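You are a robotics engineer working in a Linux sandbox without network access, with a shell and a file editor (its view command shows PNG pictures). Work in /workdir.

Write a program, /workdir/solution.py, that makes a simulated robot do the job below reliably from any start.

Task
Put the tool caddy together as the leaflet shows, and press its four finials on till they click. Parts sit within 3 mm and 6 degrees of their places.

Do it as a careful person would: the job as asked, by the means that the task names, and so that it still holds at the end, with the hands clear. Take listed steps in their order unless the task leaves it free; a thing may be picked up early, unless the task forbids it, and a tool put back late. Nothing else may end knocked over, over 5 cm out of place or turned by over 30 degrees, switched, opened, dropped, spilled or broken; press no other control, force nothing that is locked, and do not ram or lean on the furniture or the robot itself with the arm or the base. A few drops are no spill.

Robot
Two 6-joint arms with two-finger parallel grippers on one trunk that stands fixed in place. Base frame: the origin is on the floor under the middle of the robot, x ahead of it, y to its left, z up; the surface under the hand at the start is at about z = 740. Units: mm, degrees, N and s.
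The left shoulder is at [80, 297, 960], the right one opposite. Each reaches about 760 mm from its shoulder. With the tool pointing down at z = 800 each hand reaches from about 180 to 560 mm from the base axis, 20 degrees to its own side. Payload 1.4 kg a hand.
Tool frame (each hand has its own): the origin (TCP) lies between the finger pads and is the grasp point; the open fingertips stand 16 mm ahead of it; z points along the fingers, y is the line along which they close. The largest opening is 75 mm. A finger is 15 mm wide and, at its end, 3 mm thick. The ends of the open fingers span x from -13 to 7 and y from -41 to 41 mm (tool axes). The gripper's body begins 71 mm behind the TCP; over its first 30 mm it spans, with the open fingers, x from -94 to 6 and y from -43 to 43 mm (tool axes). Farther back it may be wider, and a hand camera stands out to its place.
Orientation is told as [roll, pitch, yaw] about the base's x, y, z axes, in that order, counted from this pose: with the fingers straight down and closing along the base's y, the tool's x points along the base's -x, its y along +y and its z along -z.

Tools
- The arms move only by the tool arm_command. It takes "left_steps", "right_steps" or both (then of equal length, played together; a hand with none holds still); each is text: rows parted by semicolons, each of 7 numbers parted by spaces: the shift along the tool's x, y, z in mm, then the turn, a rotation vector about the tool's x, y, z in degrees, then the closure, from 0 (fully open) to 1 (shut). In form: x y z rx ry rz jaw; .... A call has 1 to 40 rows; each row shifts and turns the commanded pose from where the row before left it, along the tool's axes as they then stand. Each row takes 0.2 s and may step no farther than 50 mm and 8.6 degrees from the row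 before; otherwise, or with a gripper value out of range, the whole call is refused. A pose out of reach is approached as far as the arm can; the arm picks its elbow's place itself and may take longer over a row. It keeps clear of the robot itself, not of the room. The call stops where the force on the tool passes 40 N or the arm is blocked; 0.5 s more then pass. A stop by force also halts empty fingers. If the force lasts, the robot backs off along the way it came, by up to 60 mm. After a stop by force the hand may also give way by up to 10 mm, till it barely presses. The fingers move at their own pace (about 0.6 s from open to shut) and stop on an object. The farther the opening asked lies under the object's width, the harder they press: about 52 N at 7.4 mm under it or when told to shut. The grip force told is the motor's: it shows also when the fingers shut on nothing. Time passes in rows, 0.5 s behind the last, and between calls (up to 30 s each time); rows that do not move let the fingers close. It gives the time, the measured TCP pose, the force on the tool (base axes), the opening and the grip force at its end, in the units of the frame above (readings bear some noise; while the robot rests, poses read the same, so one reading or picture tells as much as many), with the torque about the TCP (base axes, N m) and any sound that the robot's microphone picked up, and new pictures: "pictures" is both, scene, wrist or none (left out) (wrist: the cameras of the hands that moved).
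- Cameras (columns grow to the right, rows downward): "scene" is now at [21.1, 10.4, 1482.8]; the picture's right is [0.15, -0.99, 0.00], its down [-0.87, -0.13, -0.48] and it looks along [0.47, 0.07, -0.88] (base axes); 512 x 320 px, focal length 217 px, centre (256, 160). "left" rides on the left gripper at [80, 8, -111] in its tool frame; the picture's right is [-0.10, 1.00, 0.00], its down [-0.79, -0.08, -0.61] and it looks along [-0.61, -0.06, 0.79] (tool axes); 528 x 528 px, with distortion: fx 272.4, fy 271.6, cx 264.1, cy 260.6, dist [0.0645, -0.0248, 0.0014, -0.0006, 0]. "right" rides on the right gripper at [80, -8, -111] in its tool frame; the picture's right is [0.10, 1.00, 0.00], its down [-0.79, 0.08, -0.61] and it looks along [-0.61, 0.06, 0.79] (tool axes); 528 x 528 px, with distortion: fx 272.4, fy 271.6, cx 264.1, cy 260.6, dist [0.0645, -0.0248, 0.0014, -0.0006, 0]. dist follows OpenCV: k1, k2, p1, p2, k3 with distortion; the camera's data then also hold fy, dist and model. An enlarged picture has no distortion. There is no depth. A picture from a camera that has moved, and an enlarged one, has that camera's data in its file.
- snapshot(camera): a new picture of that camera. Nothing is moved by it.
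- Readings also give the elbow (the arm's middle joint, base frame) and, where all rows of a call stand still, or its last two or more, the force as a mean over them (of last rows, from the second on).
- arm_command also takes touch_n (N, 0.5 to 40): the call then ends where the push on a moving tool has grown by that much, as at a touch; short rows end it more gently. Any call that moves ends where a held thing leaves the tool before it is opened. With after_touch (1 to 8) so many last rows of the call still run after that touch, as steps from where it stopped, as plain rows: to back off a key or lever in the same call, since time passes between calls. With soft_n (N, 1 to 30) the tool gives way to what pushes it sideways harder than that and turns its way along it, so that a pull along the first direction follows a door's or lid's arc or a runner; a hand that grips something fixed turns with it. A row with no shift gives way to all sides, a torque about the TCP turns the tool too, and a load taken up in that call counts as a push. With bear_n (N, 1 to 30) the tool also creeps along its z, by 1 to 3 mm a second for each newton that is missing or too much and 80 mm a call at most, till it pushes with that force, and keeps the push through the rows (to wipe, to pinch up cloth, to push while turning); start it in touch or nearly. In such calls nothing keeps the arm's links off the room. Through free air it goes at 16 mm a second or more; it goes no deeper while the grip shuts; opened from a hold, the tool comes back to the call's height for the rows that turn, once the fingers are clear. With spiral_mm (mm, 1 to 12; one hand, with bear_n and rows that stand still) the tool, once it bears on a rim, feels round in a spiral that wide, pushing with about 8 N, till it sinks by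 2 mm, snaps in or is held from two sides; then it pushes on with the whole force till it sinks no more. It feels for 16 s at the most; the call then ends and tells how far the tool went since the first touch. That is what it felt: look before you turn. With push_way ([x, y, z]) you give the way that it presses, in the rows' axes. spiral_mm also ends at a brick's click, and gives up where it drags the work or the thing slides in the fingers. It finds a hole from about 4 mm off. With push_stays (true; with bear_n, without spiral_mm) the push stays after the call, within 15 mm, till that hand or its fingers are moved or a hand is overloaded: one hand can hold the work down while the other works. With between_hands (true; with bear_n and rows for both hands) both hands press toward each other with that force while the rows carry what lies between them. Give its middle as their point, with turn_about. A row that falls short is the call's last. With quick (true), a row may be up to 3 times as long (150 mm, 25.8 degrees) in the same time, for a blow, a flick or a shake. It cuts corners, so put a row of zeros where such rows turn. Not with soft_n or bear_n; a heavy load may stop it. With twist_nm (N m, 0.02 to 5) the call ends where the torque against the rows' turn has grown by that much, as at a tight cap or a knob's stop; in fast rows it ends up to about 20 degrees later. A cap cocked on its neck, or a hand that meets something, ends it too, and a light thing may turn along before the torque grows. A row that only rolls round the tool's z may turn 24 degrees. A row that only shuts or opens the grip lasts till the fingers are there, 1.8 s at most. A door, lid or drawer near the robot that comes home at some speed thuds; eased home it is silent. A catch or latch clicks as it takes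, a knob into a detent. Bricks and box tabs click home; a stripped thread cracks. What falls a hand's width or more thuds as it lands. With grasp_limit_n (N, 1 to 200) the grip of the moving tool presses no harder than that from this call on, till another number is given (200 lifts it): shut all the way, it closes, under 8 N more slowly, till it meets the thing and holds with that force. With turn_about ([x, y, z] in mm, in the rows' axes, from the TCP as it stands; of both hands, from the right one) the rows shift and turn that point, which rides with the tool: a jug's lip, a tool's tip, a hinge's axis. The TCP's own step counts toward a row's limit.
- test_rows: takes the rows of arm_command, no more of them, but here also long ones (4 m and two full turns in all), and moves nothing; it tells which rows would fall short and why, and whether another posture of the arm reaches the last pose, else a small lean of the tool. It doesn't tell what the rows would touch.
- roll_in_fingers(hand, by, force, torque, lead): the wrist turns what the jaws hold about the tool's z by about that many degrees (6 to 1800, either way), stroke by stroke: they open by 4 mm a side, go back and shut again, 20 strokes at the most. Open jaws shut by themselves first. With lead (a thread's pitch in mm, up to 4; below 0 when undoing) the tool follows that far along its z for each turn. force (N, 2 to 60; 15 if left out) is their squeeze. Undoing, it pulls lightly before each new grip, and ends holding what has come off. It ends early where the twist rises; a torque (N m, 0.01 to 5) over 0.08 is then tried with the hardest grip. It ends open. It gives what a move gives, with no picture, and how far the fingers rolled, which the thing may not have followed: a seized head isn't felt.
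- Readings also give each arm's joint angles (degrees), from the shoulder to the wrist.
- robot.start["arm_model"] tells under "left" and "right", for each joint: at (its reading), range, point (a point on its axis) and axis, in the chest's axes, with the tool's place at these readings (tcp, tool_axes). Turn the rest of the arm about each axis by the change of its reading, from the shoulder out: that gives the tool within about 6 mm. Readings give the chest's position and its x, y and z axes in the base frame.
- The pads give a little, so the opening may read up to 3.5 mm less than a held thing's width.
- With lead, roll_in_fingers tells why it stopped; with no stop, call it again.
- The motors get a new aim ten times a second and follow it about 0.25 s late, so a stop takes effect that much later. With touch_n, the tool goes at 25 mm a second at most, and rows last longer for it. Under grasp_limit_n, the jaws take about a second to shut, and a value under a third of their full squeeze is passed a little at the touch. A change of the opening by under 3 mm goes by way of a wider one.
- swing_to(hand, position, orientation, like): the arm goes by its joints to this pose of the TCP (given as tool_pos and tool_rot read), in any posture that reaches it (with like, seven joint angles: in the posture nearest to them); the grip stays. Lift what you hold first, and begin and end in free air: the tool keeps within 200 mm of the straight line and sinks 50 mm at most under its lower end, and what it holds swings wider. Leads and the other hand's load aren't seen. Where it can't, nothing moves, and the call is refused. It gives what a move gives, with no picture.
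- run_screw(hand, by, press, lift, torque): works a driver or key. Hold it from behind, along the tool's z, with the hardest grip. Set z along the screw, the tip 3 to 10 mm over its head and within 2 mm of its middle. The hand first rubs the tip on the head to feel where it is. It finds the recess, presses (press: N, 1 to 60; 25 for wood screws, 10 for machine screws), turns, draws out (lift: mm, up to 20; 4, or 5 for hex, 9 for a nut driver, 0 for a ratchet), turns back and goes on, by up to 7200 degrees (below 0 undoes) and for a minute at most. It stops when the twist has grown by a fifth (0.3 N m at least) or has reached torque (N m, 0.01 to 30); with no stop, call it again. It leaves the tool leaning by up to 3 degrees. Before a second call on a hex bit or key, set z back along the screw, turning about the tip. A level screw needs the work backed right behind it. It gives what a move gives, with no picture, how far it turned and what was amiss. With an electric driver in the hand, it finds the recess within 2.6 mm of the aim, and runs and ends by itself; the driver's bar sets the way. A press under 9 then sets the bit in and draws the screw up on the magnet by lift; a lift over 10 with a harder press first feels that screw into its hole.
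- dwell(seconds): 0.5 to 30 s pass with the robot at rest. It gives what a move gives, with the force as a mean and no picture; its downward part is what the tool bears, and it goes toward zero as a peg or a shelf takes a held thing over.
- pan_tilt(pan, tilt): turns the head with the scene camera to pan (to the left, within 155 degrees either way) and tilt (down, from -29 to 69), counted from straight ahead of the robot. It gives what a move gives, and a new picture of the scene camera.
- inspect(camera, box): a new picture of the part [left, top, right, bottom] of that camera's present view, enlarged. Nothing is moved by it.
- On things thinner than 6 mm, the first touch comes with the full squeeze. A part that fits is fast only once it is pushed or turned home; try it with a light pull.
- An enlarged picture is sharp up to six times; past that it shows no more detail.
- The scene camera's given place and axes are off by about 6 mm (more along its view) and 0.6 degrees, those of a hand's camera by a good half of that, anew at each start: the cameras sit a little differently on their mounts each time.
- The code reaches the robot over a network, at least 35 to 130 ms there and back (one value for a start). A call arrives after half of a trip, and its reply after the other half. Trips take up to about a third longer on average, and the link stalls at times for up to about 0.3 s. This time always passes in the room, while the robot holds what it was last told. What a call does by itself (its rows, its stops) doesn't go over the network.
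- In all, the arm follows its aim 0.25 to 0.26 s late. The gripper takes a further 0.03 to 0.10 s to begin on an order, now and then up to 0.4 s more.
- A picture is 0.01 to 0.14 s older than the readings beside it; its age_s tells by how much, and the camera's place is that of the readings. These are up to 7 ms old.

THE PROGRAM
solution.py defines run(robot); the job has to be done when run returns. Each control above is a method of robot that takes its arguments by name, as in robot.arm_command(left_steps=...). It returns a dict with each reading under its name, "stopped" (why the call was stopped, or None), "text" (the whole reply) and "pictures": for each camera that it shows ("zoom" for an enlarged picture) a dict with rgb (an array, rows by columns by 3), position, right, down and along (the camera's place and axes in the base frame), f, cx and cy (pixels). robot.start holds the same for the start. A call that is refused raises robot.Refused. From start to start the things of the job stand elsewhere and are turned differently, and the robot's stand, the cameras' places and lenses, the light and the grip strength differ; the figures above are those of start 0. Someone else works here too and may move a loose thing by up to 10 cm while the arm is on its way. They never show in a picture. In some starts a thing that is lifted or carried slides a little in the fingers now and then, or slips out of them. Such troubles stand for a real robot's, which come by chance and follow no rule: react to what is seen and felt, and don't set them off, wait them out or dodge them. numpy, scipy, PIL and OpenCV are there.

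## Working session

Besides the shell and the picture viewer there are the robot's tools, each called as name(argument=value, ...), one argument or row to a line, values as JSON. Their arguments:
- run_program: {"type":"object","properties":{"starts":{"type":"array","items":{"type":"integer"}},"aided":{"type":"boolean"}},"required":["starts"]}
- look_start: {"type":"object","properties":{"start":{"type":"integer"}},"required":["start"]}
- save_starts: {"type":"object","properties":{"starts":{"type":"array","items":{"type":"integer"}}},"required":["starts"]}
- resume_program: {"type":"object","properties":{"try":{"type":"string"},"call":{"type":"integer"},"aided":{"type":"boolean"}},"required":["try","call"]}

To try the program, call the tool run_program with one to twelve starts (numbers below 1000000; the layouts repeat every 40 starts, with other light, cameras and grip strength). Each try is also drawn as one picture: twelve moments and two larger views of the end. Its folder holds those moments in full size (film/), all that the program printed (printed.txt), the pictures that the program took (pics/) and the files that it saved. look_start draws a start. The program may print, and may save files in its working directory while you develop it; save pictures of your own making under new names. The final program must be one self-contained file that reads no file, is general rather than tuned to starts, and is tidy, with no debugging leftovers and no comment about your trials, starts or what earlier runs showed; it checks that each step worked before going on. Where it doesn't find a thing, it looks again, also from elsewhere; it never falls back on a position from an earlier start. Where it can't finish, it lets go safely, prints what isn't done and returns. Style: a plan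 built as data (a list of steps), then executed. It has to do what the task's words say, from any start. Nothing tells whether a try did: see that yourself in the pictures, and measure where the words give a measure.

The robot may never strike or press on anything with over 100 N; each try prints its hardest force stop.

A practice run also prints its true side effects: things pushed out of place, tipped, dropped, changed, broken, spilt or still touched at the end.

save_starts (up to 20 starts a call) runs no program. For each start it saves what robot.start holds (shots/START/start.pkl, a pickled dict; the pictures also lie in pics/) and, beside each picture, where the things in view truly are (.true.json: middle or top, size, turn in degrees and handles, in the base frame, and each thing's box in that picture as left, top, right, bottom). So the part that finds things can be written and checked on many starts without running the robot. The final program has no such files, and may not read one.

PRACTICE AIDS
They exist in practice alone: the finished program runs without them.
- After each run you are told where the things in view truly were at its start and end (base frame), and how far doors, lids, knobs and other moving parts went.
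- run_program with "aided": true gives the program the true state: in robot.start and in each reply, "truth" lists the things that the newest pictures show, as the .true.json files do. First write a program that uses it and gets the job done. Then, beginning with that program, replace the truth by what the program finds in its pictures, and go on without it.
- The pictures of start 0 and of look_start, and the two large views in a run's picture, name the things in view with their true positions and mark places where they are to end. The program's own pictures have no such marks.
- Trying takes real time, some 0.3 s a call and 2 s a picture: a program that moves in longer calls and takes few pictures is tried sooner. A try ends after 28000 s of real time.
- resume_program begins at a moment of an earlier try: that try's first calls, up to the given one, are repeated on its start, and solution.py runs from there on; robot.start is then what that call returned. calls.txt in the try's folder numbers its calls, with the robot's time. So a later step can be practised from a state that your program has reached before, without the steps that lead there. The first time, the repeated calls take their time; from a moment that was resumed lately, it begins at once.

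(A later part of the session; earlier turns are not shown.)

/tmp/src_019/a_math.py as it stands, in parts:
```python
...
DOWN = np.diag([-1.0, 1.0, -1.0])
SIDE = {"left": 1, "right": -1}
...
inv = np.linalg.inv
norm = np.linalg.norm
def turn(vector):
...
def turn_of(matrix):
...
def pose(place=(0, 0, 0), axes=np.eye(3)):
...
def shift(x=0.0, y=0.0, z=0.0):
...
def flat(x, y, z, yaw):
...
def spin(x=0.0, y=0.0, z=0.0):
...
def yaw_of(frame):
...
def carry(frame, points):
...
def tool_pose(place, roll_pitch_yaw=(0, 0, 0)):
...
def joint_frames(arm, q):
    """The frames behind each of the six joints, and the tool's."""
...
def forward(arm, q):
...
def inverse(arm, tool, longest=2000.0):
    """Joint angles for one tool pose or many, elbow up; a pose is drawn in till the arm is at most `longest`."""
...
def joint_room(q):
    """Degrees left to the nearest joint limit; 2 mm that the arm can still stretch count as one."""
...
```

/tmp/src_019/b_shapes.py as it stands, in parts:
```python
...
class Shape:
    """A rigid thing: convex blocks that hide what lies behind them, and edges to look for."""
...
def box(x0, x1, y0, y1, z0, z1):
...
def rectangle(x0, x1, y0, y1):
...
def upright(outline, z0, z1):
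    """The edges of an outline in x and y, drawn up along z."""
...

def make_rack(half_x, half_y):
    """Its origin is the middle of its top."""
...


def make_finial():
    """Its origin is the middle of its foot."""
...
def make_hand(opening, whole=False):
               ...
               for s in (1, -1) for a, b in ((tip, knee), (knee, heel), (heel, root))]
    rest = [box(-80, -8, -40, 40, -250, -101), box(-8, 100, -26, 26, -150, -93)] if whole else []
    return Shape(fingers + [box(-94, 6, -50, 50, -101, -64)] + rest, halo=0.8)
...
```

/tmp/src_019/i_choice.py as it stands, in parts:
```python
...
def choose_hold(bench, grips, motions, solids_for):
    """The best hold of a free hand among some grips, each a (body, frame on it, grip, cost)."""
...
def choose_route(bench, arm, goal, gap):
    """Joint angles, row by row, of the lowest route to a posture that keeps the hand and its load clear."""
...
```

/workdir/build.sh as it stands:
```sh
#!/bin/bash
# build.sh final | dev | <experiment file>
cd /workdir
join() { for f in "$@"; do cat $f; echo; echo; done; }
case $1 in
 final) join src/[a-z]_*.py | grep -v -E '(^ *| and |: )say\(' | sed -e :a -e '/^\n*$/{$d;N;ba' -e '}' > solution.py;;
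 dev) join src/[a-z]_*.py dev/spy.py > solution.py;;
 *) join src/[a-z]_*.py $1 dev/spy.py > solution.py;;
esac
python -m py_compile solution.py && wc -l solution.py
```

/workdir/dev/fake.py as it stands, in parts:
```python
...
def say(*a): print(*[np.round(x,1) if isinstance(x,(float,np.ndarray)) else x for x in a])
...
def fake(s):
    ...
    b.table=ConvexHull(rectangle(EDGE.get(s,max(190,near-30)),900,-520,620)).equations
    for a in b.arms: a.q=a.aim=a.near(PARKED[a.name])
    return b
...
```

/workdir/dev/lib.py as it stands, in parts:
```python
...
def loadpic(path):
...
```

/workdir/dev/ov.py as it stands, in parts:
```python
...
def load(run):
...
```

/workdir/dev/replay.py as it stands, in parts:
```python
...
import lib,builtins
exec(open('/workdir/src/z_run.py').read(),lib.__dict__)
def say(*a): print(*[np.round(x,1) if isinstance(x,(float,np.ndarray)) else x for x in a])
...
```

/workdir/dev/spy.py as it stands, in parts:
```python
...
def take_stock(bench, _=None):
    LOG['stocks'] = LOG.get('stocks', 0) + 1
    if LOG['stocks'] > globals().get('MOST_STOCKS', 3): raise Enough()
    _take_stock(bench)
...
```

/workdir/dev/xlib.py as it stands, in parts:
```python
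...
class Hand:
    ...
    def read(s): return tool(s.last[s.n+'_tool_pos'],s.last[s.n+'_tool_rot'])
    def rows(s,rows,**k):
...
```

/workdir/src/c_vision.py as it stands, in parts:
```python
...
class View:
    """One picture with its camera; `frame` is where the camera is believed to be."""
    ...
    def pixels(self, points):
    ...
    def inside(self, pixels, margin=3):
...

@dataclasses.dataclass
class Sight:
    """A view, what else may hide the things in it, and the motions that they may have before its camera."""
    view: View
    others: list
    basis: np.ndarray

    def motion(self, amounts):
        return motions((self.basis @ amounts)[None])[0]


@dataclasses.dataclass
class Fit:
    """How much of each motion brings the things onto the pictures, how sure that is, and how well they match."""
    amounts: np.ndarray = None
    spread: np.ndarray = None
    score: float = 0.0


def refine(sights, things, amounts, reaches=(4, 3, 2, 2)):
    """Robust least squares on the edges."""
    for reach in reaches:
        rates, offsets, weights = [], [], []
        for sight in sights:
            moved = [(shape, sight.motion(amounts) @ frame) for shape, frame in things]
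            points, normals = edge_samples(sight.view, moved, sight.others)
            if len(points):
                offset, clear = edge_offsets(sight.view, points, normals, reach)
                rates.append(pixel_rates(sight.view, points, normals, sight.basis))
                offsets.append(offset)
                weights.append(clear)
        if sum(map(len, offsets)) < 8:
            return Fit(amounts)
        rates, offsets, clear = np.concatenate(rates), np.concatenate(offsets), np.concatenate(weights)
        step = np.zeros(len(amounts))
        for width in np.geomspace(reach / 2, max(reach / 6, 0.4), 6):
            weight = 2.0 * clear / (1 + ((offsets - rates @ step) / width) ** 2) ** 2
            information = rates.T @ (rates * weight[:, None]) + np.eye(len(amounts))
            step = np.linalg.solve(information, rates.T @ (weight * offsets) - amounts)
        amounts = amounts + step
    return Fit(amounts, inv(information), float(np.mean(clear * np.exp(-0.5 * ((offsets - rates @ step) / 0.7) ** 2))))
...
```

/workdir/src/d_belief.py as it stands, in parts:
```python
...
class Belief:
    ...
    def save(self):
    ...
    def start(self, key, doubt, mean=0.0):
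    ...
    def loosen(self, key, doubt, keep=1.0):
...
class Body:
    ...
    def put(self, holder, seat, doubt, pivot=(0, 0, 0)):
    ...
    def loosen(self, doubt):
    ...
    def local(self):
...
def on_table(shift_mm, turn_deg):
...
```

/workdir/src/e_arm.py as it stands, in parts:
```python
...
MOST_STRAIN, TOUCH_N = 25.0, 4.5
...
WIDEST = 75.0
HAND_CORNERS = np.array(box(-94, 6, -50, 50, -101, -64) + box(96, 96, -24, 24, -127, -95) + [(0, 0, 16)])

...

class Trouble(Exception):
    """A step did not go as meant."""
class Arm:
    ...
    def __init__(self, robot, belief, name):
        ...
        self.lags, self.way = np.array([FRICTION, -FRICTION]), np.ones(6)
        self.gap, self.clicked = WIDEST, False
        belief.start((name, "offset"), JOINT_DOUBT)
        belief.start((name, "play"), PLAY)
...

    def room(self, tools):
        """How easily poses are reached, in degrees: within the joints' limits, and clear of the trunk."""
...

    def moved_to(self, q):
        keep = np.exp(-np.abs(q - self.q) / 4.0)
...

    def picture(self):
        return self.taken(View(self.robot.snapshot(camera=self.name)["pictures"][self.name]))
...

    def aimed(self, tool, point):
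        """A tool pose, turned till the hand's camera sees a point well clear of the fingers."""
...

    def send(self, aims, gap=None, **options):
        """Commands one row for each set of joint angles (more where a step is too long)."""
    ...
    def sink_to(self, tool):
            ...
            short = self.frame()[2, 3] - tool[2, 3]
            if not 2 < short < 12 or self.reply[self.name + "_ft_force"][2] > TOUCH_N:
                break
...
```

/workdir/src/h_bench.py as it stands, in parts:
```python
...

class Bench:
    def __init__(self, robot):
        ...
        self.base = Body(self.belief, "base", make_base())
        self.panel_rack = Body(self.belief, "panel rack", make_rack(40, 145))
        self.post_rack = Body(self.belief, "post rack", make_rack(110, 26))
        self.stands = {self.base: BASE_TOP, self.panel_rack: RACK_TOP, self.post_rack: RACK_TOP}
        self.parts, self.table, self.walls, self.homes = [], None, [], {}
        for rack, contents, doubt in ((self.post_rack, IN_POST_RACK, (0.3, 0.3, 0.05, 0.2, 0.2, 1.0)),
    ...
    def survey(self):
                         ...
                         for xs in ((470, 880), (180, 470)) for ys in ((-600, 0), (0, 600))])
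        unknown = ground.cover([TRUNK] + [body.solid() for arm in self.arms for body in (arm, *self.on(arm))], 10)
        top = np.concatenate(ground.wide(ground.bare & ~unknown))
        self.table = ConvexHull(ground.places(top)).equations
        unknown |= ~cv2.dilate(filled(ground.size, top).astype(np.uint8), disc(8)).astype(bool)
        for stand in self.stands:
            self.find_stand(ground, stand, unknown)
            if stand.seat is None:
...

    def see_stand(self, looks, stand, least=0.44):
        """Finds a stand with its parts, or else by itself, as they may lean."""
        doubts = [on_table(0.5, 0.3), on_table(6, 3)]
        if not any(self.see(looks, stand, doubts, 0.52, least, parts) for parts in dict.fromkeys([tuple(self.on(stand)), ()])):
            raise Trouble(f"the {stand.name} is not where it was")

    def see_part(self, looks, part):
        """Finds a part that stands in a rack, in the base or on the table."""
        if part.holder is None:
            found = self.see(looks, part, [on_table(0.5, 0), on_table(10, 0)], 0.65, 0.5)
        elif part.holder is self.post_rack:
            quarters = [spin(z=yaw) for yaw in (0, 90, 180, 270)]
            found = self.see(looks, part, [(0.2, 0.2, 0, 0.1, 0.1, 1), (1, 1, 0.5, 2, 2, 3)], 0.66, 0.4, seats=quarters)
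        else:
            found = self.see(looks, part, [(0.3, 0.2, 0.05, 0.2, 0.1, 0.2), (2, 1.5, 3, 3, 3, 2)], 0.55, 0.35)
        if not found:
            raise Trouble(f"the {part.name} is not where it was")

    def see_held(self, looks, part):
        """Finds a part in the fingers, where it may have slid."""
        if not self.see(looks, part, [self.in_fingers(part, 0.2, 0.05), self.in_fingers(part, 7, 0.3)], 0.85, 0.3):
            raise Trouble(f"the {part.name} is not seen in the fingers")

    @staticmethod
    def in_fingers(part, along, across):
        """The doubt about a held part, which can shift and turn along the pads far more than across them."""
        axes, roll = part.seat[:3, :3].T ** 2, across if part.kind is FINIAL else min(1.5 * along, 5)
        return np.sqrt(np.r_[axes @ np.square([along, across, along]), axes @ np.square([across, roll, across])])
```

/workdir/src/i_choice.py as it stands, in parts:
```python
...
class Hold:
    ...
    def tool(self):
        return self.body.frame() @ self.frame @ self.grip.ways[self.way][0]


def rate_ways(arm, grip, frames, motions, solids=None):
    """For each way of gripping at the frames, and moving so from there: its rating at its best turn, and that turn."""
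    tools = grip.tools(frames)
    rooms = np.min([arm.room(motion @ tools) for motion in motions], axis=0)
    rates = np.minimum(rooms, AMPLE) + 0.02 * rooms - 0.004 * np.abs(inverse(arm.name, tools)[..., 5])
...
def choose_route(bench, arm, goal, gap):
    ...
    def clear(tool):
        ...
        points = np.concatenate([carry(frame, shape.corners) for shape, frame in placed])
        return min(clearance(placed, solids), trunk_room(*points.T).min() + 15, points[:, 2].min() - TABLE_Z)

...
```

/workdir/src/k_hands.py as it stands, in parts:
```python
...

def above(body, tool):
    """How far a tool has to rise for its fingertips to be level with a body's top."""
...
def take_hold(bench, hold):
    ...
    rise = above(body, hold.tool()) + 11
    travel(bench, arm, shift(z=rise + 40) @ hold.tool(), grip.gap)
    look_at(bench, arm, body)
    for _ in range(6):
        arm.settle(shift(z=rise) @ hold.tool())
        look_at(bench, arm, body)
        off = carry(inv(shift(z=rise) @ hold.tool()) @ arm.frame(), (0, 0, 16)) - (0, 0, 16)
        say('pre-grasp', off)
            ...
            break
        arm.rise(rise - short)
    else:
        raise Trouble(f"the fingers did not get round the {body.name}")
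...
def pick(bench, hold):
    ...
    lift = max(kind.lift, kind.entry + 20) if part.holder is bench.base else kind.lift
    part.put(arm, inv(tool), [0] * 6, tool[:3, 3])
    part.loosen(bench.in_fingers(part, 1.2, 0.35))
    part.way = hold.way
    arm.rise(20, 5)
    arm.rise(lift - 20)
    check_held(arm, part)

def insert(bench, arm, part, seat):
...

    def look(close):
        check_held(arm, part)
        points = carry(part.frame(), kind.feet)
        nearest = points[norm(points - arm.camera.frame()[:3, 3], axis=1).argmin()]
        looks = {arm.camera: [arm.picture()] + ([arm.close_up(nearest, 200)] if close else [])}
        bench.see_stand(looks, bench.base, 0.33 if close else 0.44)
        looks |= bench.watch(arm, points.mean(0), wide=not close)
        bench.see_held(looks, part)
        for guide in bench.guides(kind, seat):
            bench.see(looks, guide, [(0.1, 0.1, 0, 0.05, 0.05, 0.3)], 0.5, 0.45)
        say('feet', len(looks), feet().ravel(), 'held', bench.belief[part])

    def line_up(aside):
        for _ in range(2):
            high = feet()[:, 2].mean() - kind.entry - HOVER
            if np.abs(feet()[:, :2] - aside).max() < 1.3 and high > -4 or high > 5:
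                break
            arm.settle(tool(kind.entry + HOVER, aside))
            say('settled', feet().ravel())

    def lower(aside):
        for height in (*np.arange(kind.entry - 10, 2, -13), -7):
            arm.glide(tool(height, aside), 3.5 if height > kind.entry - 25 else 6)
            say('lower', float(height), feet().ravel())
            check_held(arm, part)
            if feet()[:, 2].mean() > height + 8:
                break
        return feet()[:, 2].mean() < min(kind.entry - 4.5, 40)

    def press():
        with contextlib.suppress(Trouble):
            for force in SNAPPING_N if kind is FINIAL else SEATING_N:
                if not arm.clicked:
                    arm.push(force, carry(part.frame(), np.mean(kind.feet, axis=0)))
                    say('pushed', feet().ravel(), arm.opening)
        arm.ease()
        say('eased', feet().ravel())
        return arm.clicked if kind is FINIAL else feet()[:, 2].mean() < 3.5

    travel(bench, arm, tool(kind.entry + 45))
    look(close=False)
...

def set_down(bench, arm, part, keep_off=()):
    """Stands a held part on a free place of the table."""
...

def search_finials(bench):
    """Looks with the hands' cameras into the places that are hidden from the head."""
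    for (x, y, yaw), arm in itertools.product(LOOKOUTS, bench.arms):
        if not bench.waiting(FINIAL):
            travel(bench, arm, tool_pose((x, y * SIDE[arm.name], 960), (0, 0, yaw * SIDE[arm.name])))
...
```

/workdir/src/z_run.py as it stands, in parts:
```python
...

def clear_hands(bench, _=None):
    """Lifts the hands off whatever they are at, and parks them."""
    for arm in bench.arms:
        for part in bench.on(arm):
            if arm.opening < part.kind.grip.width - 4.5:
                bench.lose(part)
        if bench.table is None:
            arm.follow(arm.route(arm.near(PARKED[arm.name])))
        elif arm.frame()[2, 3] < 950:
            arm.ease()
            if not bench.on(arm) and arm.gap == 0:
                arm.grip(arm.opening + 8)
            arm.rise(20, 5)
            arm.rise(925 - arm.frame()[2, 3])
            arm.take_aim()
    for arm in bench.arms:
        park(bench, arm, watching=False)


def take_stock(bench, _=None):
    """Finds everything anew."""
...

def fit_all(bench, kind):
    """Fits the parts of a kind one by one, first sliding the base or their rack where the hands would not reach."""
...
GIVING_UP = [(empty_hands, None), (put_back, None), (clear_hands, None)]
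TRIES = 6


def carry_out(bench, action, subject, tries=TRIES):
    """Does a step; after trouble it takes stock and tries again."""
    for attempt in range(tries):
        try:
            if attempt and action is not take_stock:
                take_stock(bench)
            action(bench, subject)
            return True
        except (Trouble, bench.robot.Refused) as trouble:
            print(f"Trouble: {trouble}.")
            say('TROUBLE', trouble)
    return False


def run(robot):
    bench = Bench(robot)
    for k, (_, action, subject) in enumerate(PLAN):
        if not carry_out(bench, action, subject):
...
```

```bash
cd /workdir; cat > dev/e12.py <<'E'
import re
def run(robot):
    b = Bench(robot); arm = b.arms[0]
    b.arms[1].follow(b.arms[1].route(np.array([0, -20, 90, 60, 90, 0.])))
    arm.follow(arm.route(arm.near(tool_pose((300, 200, 960)))))
    arm.take_aim()
    def test(*Ts):
        cur = forward('left', arm.aim); rows = []
        for nxt in Ts:
            s = inv(cur) @ nxt; cur = nxt; rows.append([*s[:3, 3], *turn_of(s), 0.4])
        t = robot.test_rows(left_steps=';'.join(' '.join(f'{v:.3f}' for v in r) for r in rows))['text']
        m = re.search(r'\(row (\d): (.*?); short by ([\d.]+)', t)
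        return (m.group(1), m.group(2)[-12:], float(m.group(3))) if m else t[:40]
    print(robot.start['chest position'])
    for x in (140, 155, 165, 175):
        print('down', x, test(tool_pose((x, 40, 950)), tool_pose((x, 40, 757))))
    for z in (735, 740, 745, 750, 757, 780, 820):
        print('in', z, test(tool_pose((320, 40, 860)), tool_pose((320, 40, z)), tool_pose((100, 40, z))))
    for z in (770, 780, 790, 800, 820, 840):
        print('side', z, test(tool_pose((320, 40, 860), (0, 0, -90)), tool_pose((320, 40, z), (0, 0, -90)), tool_pose((100, 40, z), (0, 0, -90))))
    arm.follow(arm.route(np.array([0, -20, 90, 60, 90, 0.])))
    robot.pan_tilt(pan=0, tilt=62)
E
./build.sh dev/e12.py; python - <<'E'
import pickle
print([pickle.load(open(f'/workdir/shots/{s}/start.pkl','rb'))['chest position'] for s in range(0,20,4)])
E
cd dev; cat > t20.py <<'E'
from ov import *
import glob
# triangulate by drawing candidate plate edges into two hand pictures
ims=[]
for f in sorted(glob.glob('../runs/021_start17/pics/*left.png'))[-2:]:
    v=View(loadpic(f));im=(255*(v.rgb/255)**.6).astype(np.uint8).copy()
    for (x,z),c in (((166,884),(255,0,0)),((175,845),(0,255,0)),((166,790),(0,0,255))):
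        for u in v.pixels(np.array([(x,y,z) for y in range(-300,400,12)],float)):
            if v.inside(u): cv2.circle(im,tuple(u.round().astype(int).tolist()),1,c,-1)
    ims.append(im[100:450,:350])
v=View(loadpic(sorted(glob.glob('../runs/022_start4/pics/*scene.png'))[-1]));ims.append(v.rgb.astype(np.uint8))
save(ims,3)
E
python t20.py
```

```text
1926 solution.py
[[0.2, 0.0, 960.0], [-0.2, -0.1, 960.2], [-0.1, 0.1, 959.9], [-0.0, -0.1, 959.9], [0.0, -0.0, 960.0]]
```

run_program(
  starts=[4],
)

```text
start 4: the program ran to its end; ended at 13 s after 22 calls; force stops 0; side effects: none; picture: runs/023_start4/film.png
truly, at the start (base frame, mm): caddy base middle [517.0, 2.0, 748.0], turned 16.0 degrees; grooved post middle [412.0, -161.0, 793.0], turned -73.0 degrees; grooved post middle [429.0, -216.0, 793.0], turned -163.0 degrees; grooved post middle [445.0, -272.0, 793.0], turned 17.0 degrees; grooved post middle [462.0, -327.0, 793.0], turned -73.0 degrees; cross divider middle [352.0, 294.0, 777.0], turned -84.0 degrees; short panel middle [436.0, 302.0, 781.0], turned -84.0 degrees; long panel middle [519.0, 311.0, 781.0], turned -84.0 degrees; cross divider middle [394.0, 298.0, 777.0], turned -84.0 degrees; short panel middle [477.0, 307.0, 781.0], turned -84.0 degrees; long panel middle [561.0, 315.0, 781.0], turned -84.0 degrees; handle board middle [603.0, 320.0, 807.0], turned -84.0 degrees; turned finial middle [548.0, -312.0, 753.0], turned -59.0 degrees; turned finial middle [274.0, -453.0, 753.0], turned 126.0 degrees; turned finial middle [324.0, -334.0, 753.0], turned -68.0 degrees; turned finial middle [298.0, -63.0, 753.0], turned -46.0 degrees
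truly, at the end (base frame, mm): caddy base middle [517.0, 2.0, 748.0], turned 16.0 degrees; grooved post middle [412.0, -161.0, 793.0], turned -73.0 degrees; grooved post middle [429.0, -216.0, 793.0], turned -163.0 degrees; grooved post middle [445.0, -272.0, 793.0], turned 17.0 degrees; grooved post middle [462.0, -327.0, 793.0], turned -73.0 degrees; cross divider middle [352.0, 294.0, 777.0], turned -84.0 degrees; short panel middle [436.0, 302.0, 781.0], turned -84.0 degrees; long panel middle [519.0, 311.0, 781.0], turned -84.0 degrees; cross divider middle [394.0, 298.0, 777.0], turned -84.0 degrees; short panel middle [477.0, 307.0, 781.0], turned -84.0 degrees; long panel middle [561.0, 315.0, 781.0], turned -84.0 degrees; handle board middle [603.0, 320.0, 807.0], turned -84.0 degrees; turned finial middle [548.0, -312.0, 753.0], turned -59.0 degrees; turned finial middle [274.0, -453.0, 753.0], turned 126.0 degrees; turned finial middle [324.0, -334.0, 753.0], turned -68.0 degrees; turned finial middle [298.0, -63.0, 753.0], turned -46.0 degrees
[-0.2, -0.1, 960.2]
down 140 ('2', "robot's body", 121.0)
down 155 ('2', "robot's body", 121.0)
down 165 ('2', "robot's body", 121.0)
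down 175 every row is in reach
in 735 ('3', "robot's body", 167.0)
in 740 ('3', "robot's body", 162.0)
in 745 ('3', "robot's body", 160.0)
in 750 ('3', "robot's body", 156.0)
in 757 ('3', "robot's body", 70.0)
in 780 ('3', "robot's body", 71.0)
in 820 ('3', "robot's body", 72.0)
side 770 ('3', "robot's body", 130.0)
side 780 ('3', "robot's body", 130.0)
side 790 ('3', "robot's body", 130.0)
side 800 ('3', "robot's body", 130.0)
side 820 ('3', "robot's body", 119.0)
side 840 ('3', "robot's body", 111.0)
real 21 s, calls 22
```

View /workdir/pics/m.png

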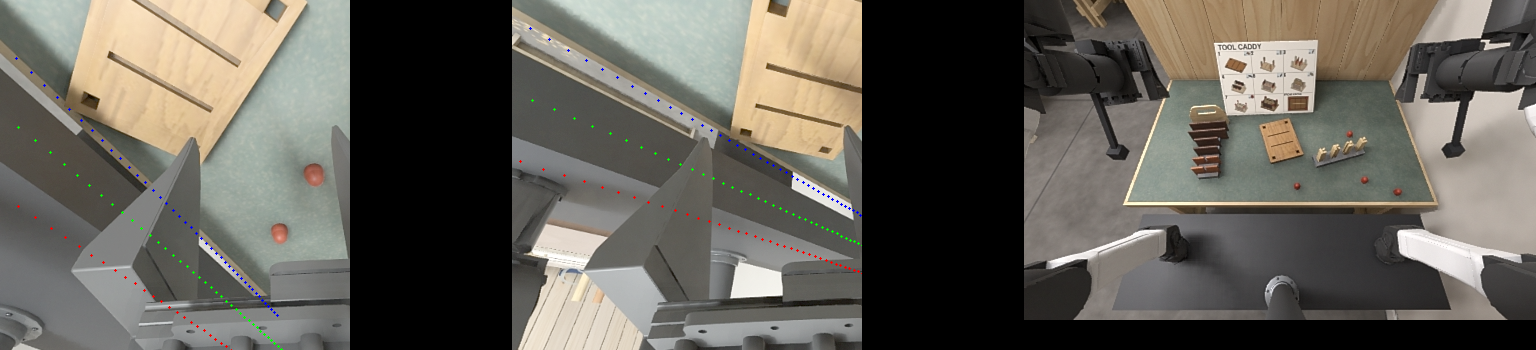

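```bash
cd /workdir && cp -r src /tmp/src_020 && cat > /tmp/ed.py <<'E'
def sub(f,a,b):
    f='/workdir/src/'+f
    s=open(f).read(); assert s.count(a)==1,(f,a,s.count(a)); open(f,'w').write(s.replace(a,b))
def between(f,a,b,new):
    f='/workdir/src/'+f
    s=open(f).read(); i=s.index(a); j=s.index(b,i) if b else len(s); open(f,'w').write(s[:i]+new+s[j:])
E
python - <<'E'
exec(open('/tmp/ed.py').read())
between('b_shapes.py','def make_rack','def make_finial','''def make_rack(half_x, half_y, slots=()):
    """Its origin is the middle of its top."""
    rims = [((-half_x, y + side, 0), (half_x, y + side, 0)) for y in slots for side in (-3.75, 3.75)]
    return Shape([box(-half_x, half_x, -half_y, half_y, -20, 0)],
                 upright(rectangle(-half_x, half_x, -half_y, half_y), -20, 0) + rims)


''')
sub('b_shapes.py','box(-8, 100, -26, 26, -150, -93)','box(-8, 103, -26, 26, -150, -102)')
sub('h_bench.py','make_rack(40, 145)','make_rack(40, 145, RACK_PITCH * np.arange(-3, 4))')
between('e_arm.py','HAND_CORNERS','class Trouble','''HAND_CORNERS = np.array(box(-94, 6, -50, 50, -101, -64) + box(-90, 0, -45, 45, -220, -220) + box(6, 6, -25, 25, -24, 16)
                        + box(103, 103, -24, 24, -135, -120) + box(80, 92, -24, 24, -105, -105))


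''')
sub('e_arm.py','''        self.gap, self.clicked = WIDEST, False
''','''        self.gap, self.clicked, self.sides = WIDEST, False, (-400.0, 400.0)
''')
between('e_arm.py','    def room(self, tools)','    def moved_to','''    def space(self, x, y, z):
        """How far points are from the robot's plate, from the arms' feet, and from any wall beside the table."""
        plate, feet = np.maximum(x - 167, np.abs(z - 830) - 34), np.hypot(x - 60, np.abs(y) - 300) - 70
        return np.min([plate, feet, y - self.sides[0], self.sides[1] - y], axis=0)

    def room(self, tools):
        """How easily poses are reached, in degrees: within the joints' limits, and with space round the hand."""
        q = inverse(self.name, tools) - self.belief[self.name, "offset"] * (1, 1, 0, 1, 1, 1)
        points = tools[..., :3, :3] @ HAND_CORNERS.T + tools[..., :3, 3:]
        return np.minimum(joint_room(q), self.space(*np.moveaxis(points, -2, 0)).min(-1) / 2)

''')
between('e_arm.py','    def aimed(self','    def send(','''    def aimed(self, eye, yaw, point):
        """The tool pose with its camera at the eye, leaning till that sees a point well clear of the fingers."""
        axes = turn((0, 0, yaw)) @ DOWN
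        axis = np.cross(axes @ CLEAR_VIEW, (point - eye) / norm(point - eye))
        axes = turn(np.degrees(np.arcsin(norm(axis))) * axis / norm(axis)) @ axes
        return pose(eye - axes @ self.camera.seat[:3, 3], axes)

''')
between('h_bench.py','TRUNK = ','class Bench','''TRUNK = (Shape([box(-100, 165, -470, 470, 798, 862)]), np.eye(4))
HANDS_UP = np.array([0.0, -20.0, 90.0, 60.0, 90.0, 0.0])


''')
sub('h_bench.py','''        self.table = ConvexHull(ground.places(top)).equations
''','''        self.table = ConvexHull(ground.places(top)).equations
        for arm in self.arms:
            arm.sides = np.percentile(ground.places(top)[:, 1], (0.2, 99.8)) + (-15, 15)
''')
sub('h_bench.py','''unknown = ground.cover([TRUNK] + [body.solid() for arm in self.arms for body in (arm, *self.on(arm))], 10)''',
 '''unknown = ground.cover([TRUNK] + [body.solid() for arm in self.arms for body in (arm, *self.on(arm))], 16)''')
sub('i_choice.py','trunk_room(*points.T).min() + 15','arm.space(*carry(tool, HAND_CORNERS).T).min() + 10')
sub('i_choice.py','''        return self.body.frame() @ self.frame @ self.grip.ways[self.way][0]
''','''        return self.body.frame() @ self.frame @ self.grip.ways[self.way][0]

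    def above(self, height):
        """The tool drawn off: along the fingers from a finial, straight up from anything else."""
        tool = self.tool()
        return tool @ shift(z=height / tool[2, 2]) if self.body.kind is FINIAL else shift(z=height) @ tool
''')
between('h_bench.py','    def see_stand(','    @staticmethod','''    def see_stand(self, looks, stand, least=0.44):
        """Finds a stand with its parts, or else by itself, as they may lean; tells if it was found."""
        doubts = [on_table(0.5, 0.3), on_table(6, 3)]
        return any(self.see(looks, stand, doubts, 0.52, least, parts) for parts in dict.fromkeys([tuple(self.on(stand)), ()]))

    def see_base(self, arm, views, point, wide):
        """Finds the base in a hand's views and in the idle hand's; gives the views of both."""
        found = self.see_stand({arm.camera: views}, self.base, 0.44 if wide else 0.36)
        watched = self.watch(arm, point, wide)
        if not found and (wide or not watched):
            raise Trouble("the base is not where it was")
        return {arm.camera: views} | watched

    def see_part(self, looks, part):
        """Finds a part that stands in a rack, in the base or on the table."""
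        if part.holder is None:
            found = self.see(looks, part, [on_table(0.5, 0), on_table(10, 0)], 0.65, 0.4)
        elif part.holder is self.post_rack:
            quarters = [spin(z=yaw) for yaw in (0, 90, 180, 270)]
            found = self.see(looks, part, [(0.2, 0.2, 0, 0.1, 0.1, 1), (1, 1, 0.5, 2, 2, 3)], 0.66, 0.4, seats=quarters)
        else:
            found = self.see(looks, part, [(0.3, 0.2, 0.05, 0.2, 0.1, 0.2), (2, 1.5, 3, 3, 3, 2)], 0.55, 0.35)
        if not found:
            raise Trouble(f"the {part.name} is not where it was")

    def see_held(self, looks, part):
        """Finds a part in the fingers, where it may have slid or swung."""
        slight, wide = self.in_fingers(part, 0.2, 0.05), self.in_fingers(part, 7, 0.3)
        swung = [inv(part.seat) @ spin(y=angle) @ part.seat for angle in (0, 12, -12, 24, -24, 36, -36)]
        if not (self.see(looks, part, [slight, wide], 0.85, 0.45) or self.see(looks, part, [wide], 0.6, 0.3, seats=swung)):
            raise Trouble(f"the {part.name} is not seen in the fingers")

''')
between('k_hands.py','def go(','def above(','''def go(bench, arm, posture, gap=None):
    gap = arm.gap if gap is None else gap
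    arm.follow(choose_route(bench, arm, posture, gap), gap, rest=2)


def watching(bench, arm):
    """A posture out at the side from which a hand's camera overlooks the base."""
    side, point = SIDE[arm.name], carry(bench.base.frame(), (0, 0, 55))
    options = np.array(list(itertools.product((160, 200, 240, 280), (480, 440, 400, 360), (1030, 1080, 1130), (40, 60, 80))))
    tools = np.array([arm.aimed(np.array([x, side * y, z]), -side * yaw, point) for x, y, z, yaw in options])
    return arm.near(tools[np.argmax(np.minimum(arm.room(tools), 6) + options @ (0, 0.015, -0.015, -0.005))])


def park(bench, arm, posture):
    if np.abs(posture - arm.q).max() > 9:
        go(bench, arm, posture, None if bench.on(arm) else WIDEST)


def travel(bench, arm, tool, gap=None):
    """Takes a hand to or near a pose; the other one is parked first."""
    for other in bench.arms:
        if other is not arm:
            park(bench, other, HANDS_UP if bench.on(other) else watching(bench, other))
    go(bench, arm, arm.near(tool), gap)


def look_at(bench, arm, body):
    """Finds a stand, a part with its stand, or a loose part with the hand's camera."""
    looks, stand = {arm.camera: [arm.picture()]}, body.holder or body
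    if body.holder is bench.base:
        looks = bench.see_base(arm, looks[arm.camera], carry(body.frame(), body.shape.middle), wide=False)
    elif stand in bench.stands and not bench.see_stand(looks, stand):
        raise Trouble(f"the {stand.name} is not where it was")
    if body not in bench.stands:
        bench.see_part(looks, body)


''')
sub('k_hands.py','travel(bench, arm, shift(z=rise + 40) @ hold.tool(), grip.gap)','travel(bench, arm, hold.above(rise + 40), grip.gap)')
sub('k_hands.py','arm.settle(shift(z=rise) @ hold.tool())','arm.settle(hold.above(rise))')
sub('k_hands.py','inv(shift(z=rise) @ hold.tool())','inv(hold.above(rise))')
sub('k_hands.py','''        arm.rise(rise - short)
''','''        arm.glide(hold.above(rise), 8)
''')
sub('k_hands.py','''    part.put(arm, inv(tool), [0] * 6, tool[:3, 3])
    part.loosen(bench.in_fingers(part, 1.2, 0.35))
    part.way = hold.way
    arm.rise(20, 5)
    arm.rise(lift - 20)
''','''    first = hold.above(20) @ inv(hold.tool()) @ arm.frame()
    part.put(arm, inv(tool), [0] * 6, tool[:3, 3])
    part.loosen(bench.in_fingers(part, 1.2, 0.35))
    part.way = hold.way
    arm.glide(first, 5)
    arm.rise(lift - 20)
''')
between('k_hands.py','    def look(close)','def set_down','''    def look(close):
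        check_held(arm, part)
        points = carry(part.frame(), kind.feet)
        nearest = points[norm(points - arm.camera.frame()[:3, 3], axis=1).argmin()]
        views = [arm.picture()] + ([arm.close_up(nearest, 200)] if close else [])
        looks = bench.see_base(arm, views, points.mean(0), wide=not close)
        bench.see_held(looks, part)
        for guide in bench.guides(kind, seat):
            bench.see(looks, guide, [(0.1, 0.1, 0, 0.05, 0.05, 0.3)], 0.5, 0.45)
        say('feet', len(looks), feet().ravel(), 'held', bench.belief[part])

    def lined_up(aside):
        return np.abs(feet()[:, :2] - aside).max() < 1.3 and feet()[:, 2].min() > kind.entry + HOVER - 4

    def line_up(aside):
        for _ in range(3):
            for _ in range(2):
                arm.settle(tool(kind.entry + HOVER, aside))
                say('settled', aside, feet().ravel())
                if lined_up(aside) or feet()[:, 2].mean() > kind.entry + HOVER + 5:
                    break
            look(close=True)
            if lined_up(aside):
                break

    def lower(aside):
        for step, height in enumerate((*np.arange(kind.entry - 10, 2, -12), -7)):
            arm.glide(tool(height, aside), 3.5 if step < 2 else 6)
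            say('lower', float(height), feet().ravel(), arm.load())
            check_held(arm, part)
            if height > 15 and (step == 1 or arm.load() > TOUCH_N):
                look(close=True)
            if feet()[:, 2].max() > height + 8:
                break
        return kind is FINIAL or feet()[:, 2].max() < min(kind.entry - 4, 45)

    def press():
        with contextlib.suppress(Trouble):
            for force in SNAPPING_N if kind is FINIAL else SEATING_N:
                if not arm.clicked and (force < 15 or feet()[:, 2].mean() < kind.entry):
                    arm.push(force, carry(part.frame(), np.mean(kind.feet, axis=0)))
                    say('pushed', feet().ravel(), arm.opening)
        arm.ease()
        say('eased', feet().ravel())
        return arm.clicked or feet()[:, 2].mean() < 3.5

    travel(bench, arm, tool(kind.entry + 45))
    look(close=False)
    arm.clicked = False
    for aside in PECKS:
        line_up(aside)
        if lower(aside) and press():
            return
        say('MISS', kind.name)
        arm.rise(kind.entry + HOVER + 5 - feet()[:, 2].min(), 6)
        look(close=True)
    raise Trouble(f"the {part.name} does not go in")


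def let_go(bench, arm, part, seat):
    """Lets go of a part in its seat and, unless it has clicked, looks whether it sits there."""
    kind, seat = part.kind, inv(bench.base.frame()) @ bench.target(part.kind, seat)
    part.put(bench.base, seat, (0.5, 0.5, 0.3, 0.6, 0.6, 0 if kind is FINIAL else 1.2))
    part.fitted = kind is FINIAL and arm.clicked
    release(bench, arm, part, kind.grip)
    if not part.fitted:
        look_at(bench, arm, part)
        say('slack', bench.belief[part])
        part.fitted = (carry(inv(seat) @ part.local(), kind.feet) - kind.feet)[:, 2].max() < 2.5


''')
sub('e_arm.py','''            if not 2 < short < 12 or self.reply[self.name + "_ft_force"][2] > TOUCH_N:''','''            if not 2 < short < 12 or self.load() > TOUCH_N:''')
sub('e_arm.py','''    def picture(self):''','''    def load(self):
        return self.reply[self.name + "_ft_force"][2]

    def picture(self):''')
between('z_run.py','def clear_hands','def take_stock','''def clear_hands(bench, _=None):
    """Lifts the hands off whatever they are at, and holds them up out of the way."""
    for arm in bench.arms:
        for part in bench.on(arm):
            if arm.opening < part.kind.grip.width - 4.5:
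                bench.lose(part)
        if bench.table is None:
            arm.follow(arm.route(HANDS_UP))
        elif arm.frame()[2, 3] < 940:
            arm.ease()
            if not bench.on(arm) and arm.gap == 0:
                arm.grip(arm.opening + 8)
            arm.glide(shift(x=max(215 - arm.frame()[0, 3], 0), z=20) @ arm.frame(), 5)
            arm.rise(925 - arm.frame()[2, 3])
            arm.take_aim()
    for arm in bench.arms:
        park(bench, arm, HANDS_UP)


''')
E
cd dev; sed -i 's/a.near(PARKED\[a.name\])/HANDS_UP.copy();a.sides=(-535,635)/' fake.py
cat > t17.py <<'E'
from fake import *
b=fake(0)
for sides in ((-420,660),(-450,660),(-540,640),(-645,570)):
 for a in b.arms[(sides[0]!=-420):]:
  a.sides=sides
  for p in [(280,130),(330,-80),(400,50),(480,150)]:
    b.base.seat=flat(*p,756,0);P=np.array([*p,811.]);q=watching(b,a);T=a.frame(q);a.lens.frame=T@a.camera.local()
    print(sides[0],a.name,p,q.round(),a.room(T).round(),T[:3,3].round(),a.lens.frame[:3,3].round(),joint_frames(a.name,q)[3][1,3].round(),a.lens.pixels(P).round())
E
python t17.py
```

```text
-420 left (280, 130) [-14.  -8. 116.  82.  55. -66.] 6.0 [247. 282. 978.] [ 200.  396. 1029.] 355.0 [275. 172.]
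-420 left (330, -80) [ -9. -12. 116.  82.  42. -63.] 6.0 [ 248.  234. 1006.] [ 200.  355. 1030.] 334.0 [275. 173.]
-420 left (400, 50) [ -31.  -28.  125.   81.   45. -105.] 7.0 [ 247.  314. 1002.] [ 200.  436. 1029.] 377.0 [275. 173.]
-420 left (480, 150) [-39.  -8. 110.  80.  46. -83.] 8.0 [ 286.  376. 1005.] [ 202.  476. 1029.] 449.0 [275. 173.]
-420 right (280, 130) [ -5. -30. 123.  83.  43. -84.] 5.0 [ 214. -224. 1013.] [ 204. -363. 1032.] -313.0 [255. 172.]
-420 right (330, -80) [ -7. -28. 126.  70.  54. -49.] 6.0 [ 231. -249.  990.] [ 163. -365. 1031.] -317.0 [256. 172.]
-420 right (400, 50) [ -5. -29. 124.  67.  48. -60.] 12.0 [ 254. -236. 1009.] [ 203. -364. 1032.] -312.0 [255. 172.]
-420 right (480, 150) [ -9. -32. 125.  65.  44. -60.] 7.0 [ 259. -237. 1021.] [ 203. -365. 1031.] -319.0 [255. 172.]
-450 right (280, 130) [ -5. -30. 123.  83.  43. -84.] 5.0 [ 214. -224. 1013.] [ 204. -363. 1032.] -313.0 [255. 172.]
-450 right (330, -80) [-19. -33. 126.  80.  51. -77.] 6.0 [ 216. -279.  996.] [ 163. -404. 1032.] -340.0 [256. 172.]
-450 right (400, 50) [-15. -23. 121.  74.  44. -88.] 7.0 [ 273. -268. 1010.] [ 244. -404. 1032.] -344.0 [255. 172.]
-450 right (480, 150) [-18. -25. 122.  71.  40. -87.] 7.0 [ 281. -269. 1020.] [ 243. -404. 1032.] -349.0 [255. 172.]
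-540 right (280, 130) [ -5. -30. 123.  83.  43. -84.] 5.0 [ 214. -224. 1013.] [ 204. -363. 1032.] -313.0 [255. 172.]
-540 right (330, -80) [-17. -11. 115.  82.  50. -67.] 7.0 [ 257. -281.  993.] [ 203. -405. 1030.] -363.0 [256. 172.]
-540 right (400, 50) [-20. -22. 119.  81.  43. -81.] 7.0 [ 251. -274. 1013.] [ 203. -404. 1031.] -358.0 [255. 172.]
-540 right (480, 150) [-23. -24. 119.  81.  39. -83.] 7.0 [ 257. -275. 1023.] [ 203. -404. 1031.] -365.0 [255. 172.]
-645 right (280, 130) [ -5. -30. 123.  83.  43. -84.] 5.0 [ 214. -224. 1013.] [ 204. -363. 1032.] -313.0 [255. 172.]
-645 right (330, -80) [-17. -11. 115.  82.  50. -67.] 7.0 [ 257. -281.  993.] [ 203. -405. 1030.] -363.0 [256. 172.]
-645 right (400, 50) [-20. -22. 119.  81.  43. -81.] 7.0 [ 251. -274. 1013.] [ 203. -404. 1031.] -358.0 [255. 172.]
-645 right (480, 150) [-23. -24. 119.  81.  39. -83.] 7.0 [ 257. -275. 1023.] [ 203. -404. 1031.] -365.0 [255. 172.]
```

```bash
cd /workdir && python - <<'E'
exec(open('/tmp/ed.py').read())
between('k_hands.py','def watching(','def park(','''def watching(bench, arm, work):
    """A posture out at the side, clear of the other hand's work, from which a hand's camera overlooks the base."""
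    side, point = SIDE[arm.name], carry(bench.base.frame(), (0, 0, 55))
    options = np.array(list(itertools.product((160, 200, 240, 280), (480, 440, 400, 360), (1030, 1080, 1130), (40, 60, 80))))
    tools = np.array([arm.aimed(np.array([x, side * y, z]), -side * yaw, point) for x, y, z, yaw in options])
    rooms = np.minimum(arm.room(tools), (norm(tools[:, :2, 3] - work[:2], axis=1) - 170) / 4)
    best = np.argmax(np.minimum(rooms, 6) + options @ (0, 0.015, -0.015, -0.005))
    return arm.near(tools[best]) if rooms[best] > 0 and not bench.on(arm) else HANDS_UP


''')
sub('k_hands.py','HANDS_UP if bench.on(other) else watching(bench, other)','watching(bench, other, tool[:3, 3])')
between('z_run.py','def carry_out','def run(','''def carry_out(bench, action, subject, tries=TRIES):
    """Does a step; after trouble it takes stock and tries again, till so many tries have fitted nothing."""
    troubles = []
    while troubles.count(sum(part.fitted for part in bench.parts)) < tries:
        try:
            if troubles and action is not take_stock:
                take_stock(bench)
            action(bench, subject)
            return True
        except (Trouble, bench.robot.Refused) as trouble:
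            print(f"Trouble: {trouble}.")
            say('TROUBLE', trouble)
            troubles.append(sum(part.fitted for part in bench.parts))
    return False


''')
sub('z_run.py','TRIES = 6','TRIES = 5')
E
sed -i 's/watching(b,a)/watching(b,a,P)/' dev/t17.py; ./build.sh dev; cd dev; python - <<'E'
from fake import *
import lib
b=fake(18);b.add(FINIAL).put(None,shift(170,50,740),[0]*6)
b.base.seat=flat(363,55,756,145)
for k in KINDS[:-1]:
    for p,s in zip(b.waiting(k),k.seats): p.put(b.base,s,[0]*6);p.fitted=True
for f in b.loose():
    h=choose_hold(b,[(f,np.eye(4),FINIAL.grip,0)],(np.eye(4),shift(z=35)),b.solids)
    print(f.frame()[:2,3],h and (h.arm.name,round(h.score,1),h.way,yaw_of(h.frame),h.arm.room(h.tool()),h.arm.room(h.above(74))))
E
python fake.py 9 18 17 3
```

```text
1934 solution.py
[ 203. -126.] ('right', np.float64(5.7), np.int64(5), np.float64(29.999999999999996), np.float64(8.56773142989698), np.float64(17.37804323275101))
[ 360. -127.] ('right', np.float64(12.6), np.int64(0), np.float64(59.99999999999999), np.float64(54.367324985262684), np.float64(50.94808571856247))
[ 520. -263.] ('right', np.float64(12.6), np.int64(0), np.float64(0.0), np.float64(35.42239313802202), np.float64(35.11073813193022))
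[170.  50.] ('right', np.float64(-3.5), np.int64(4), np.float64(135.0), np.float64(1.7811582090860725), np.float64(15.33047439505684))
9 | r13 r12 r11 [bas 0,-30,0 l:bas12] r11 | l12 l12 | l11 l3/0 | l12 l12 | [pan -45,-1,0 l:pan12] l12 | r12 l12 r7/10 fin1>(255,-100) l12 [pan 45,1,-0 l:pan12] 29s
18 | r13 r12 r11 r10 | l12 l12 | l12 l3/12 | l12 l8/12 | l12 | l12 r11 r6/15 18s
17 | [bas 60,-60,0 l:bas12] r12 r12 r11 r11 | l13 l12 | l12 l3/12 | l12 l12 | l12 | l12 l12 r12 r12 22s
3 | [bas -90,0,60 l:bas9] r12 r12 r11 r7/42 | l12 l12 | [pan -181,1,0 l:pan11] l10/24 l3/12 | l12 l10 | l10 | r12 r11 r11 l8/30 [pan 181,-1,0 l:pan11] 26s
```

```bash
cd /workdir && python - <<'E'
exec(open('/tmp/ed.py').read())
sub('k_hands.py','def search_finials(bench):','def search_finials(bench, wanted):')
sub('k_hands.py','if not bench.waiting(FINIAL):','if len(bench.waiting(FINIAL)) < wanted:')
sub('z_run.py','search_finials(bench)','search_finials(bench, 1)')
sub('z_run.py','''def fit_all(''','''def gather_finials(bench, _):
    """Finds all finials, and brings those close under the robot into the open while nothing tall stands near."""
    search_finials(bench, len(FINIAL.seats))
    for finial in bench.waiting(FINIAL):
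        if finial.frame()[0, 3] < 215:
            move_finial(bench, finial)


def fit_all(''')
between('z_run.py','PLAN = ',None,'''@dataclasses.dataclass
class Step:
    name: str
    action: object
    subject: object = None
    tries: int = 5
    vital: bool = True


PLAN = [Step("find the parts", take_stock),
        Step("gather the finials", gather_finials, tries=2, vital=False),
        Step("stand the four posts in the base", fit_all, POST),
        Step("set the two dividers into their slots", fit_all, DIVIDER),
        Step("slide the two long panels between the posts", fit_all, LONG_PANEL),
        Step("slide the two short panels between the posts", fit_all, SHORT_PANEL),
        Step("set the handle board into the dividers", fit_all, HANDLE),
        Step("press the four finials on", fit_all, FINIAL),
        Step("put the racks back", put_back),
        Step("take the hands away", clear_hands)]
GIVING_UP = [Step("set down what is held", empty_hands, tries=2), Step("put the racks back", put_back, tries=2),
             Step("take the hands away", clear_hands, tries=2)]


def carry_out(bench, step):
    """Does a step; after trouble it takes stock and tries again, till all its tries have fitted nothing."""
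    troubles = []
    while troubles.count(sum(part.fitted for part in bench.parts)) < step.tries:
        try:
            if bench.troubled and step.action is not take_stock:
                take_stock(bench)
            bench.troubled = False
            step.action(bench, step.subject)
            return True
        except (Trouble, bench.robot.Refused) as trouble:
            print(f"Trouble in the step '{step.name}': {trouble}.")
            say('TROUBLE', trouble)
            bench.troubled = True
            troubles.append(sum(part.fitted for part in bench.parts))
    return False


def run(robot):
    bench = Bench(robot)
    for k, step in enumerate(PLAN):
        if not carry_out(bench, step) and step.vital:
            print("Not done:", "; ".join(later.name for later in PLAN[k:]))
            for last in GIVING_UP:
                bench.troubled = False
                carry_out(bench, last)
            return
    print("The caddy is put together.")
''')
sub('h_bench.py','self.parts, self.table, self.walls, self.homes = [], None, [], {}','self.parts, self.table, self.walls, self.homes, self.troubled = [], None, [], {}, False')
E
sed -i "s/'MOST_STOCKS', 3/'MOST_STOCKS', 4/" dev/spy.py; ./build.sh dev
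```

```text
1955 solution.py
```

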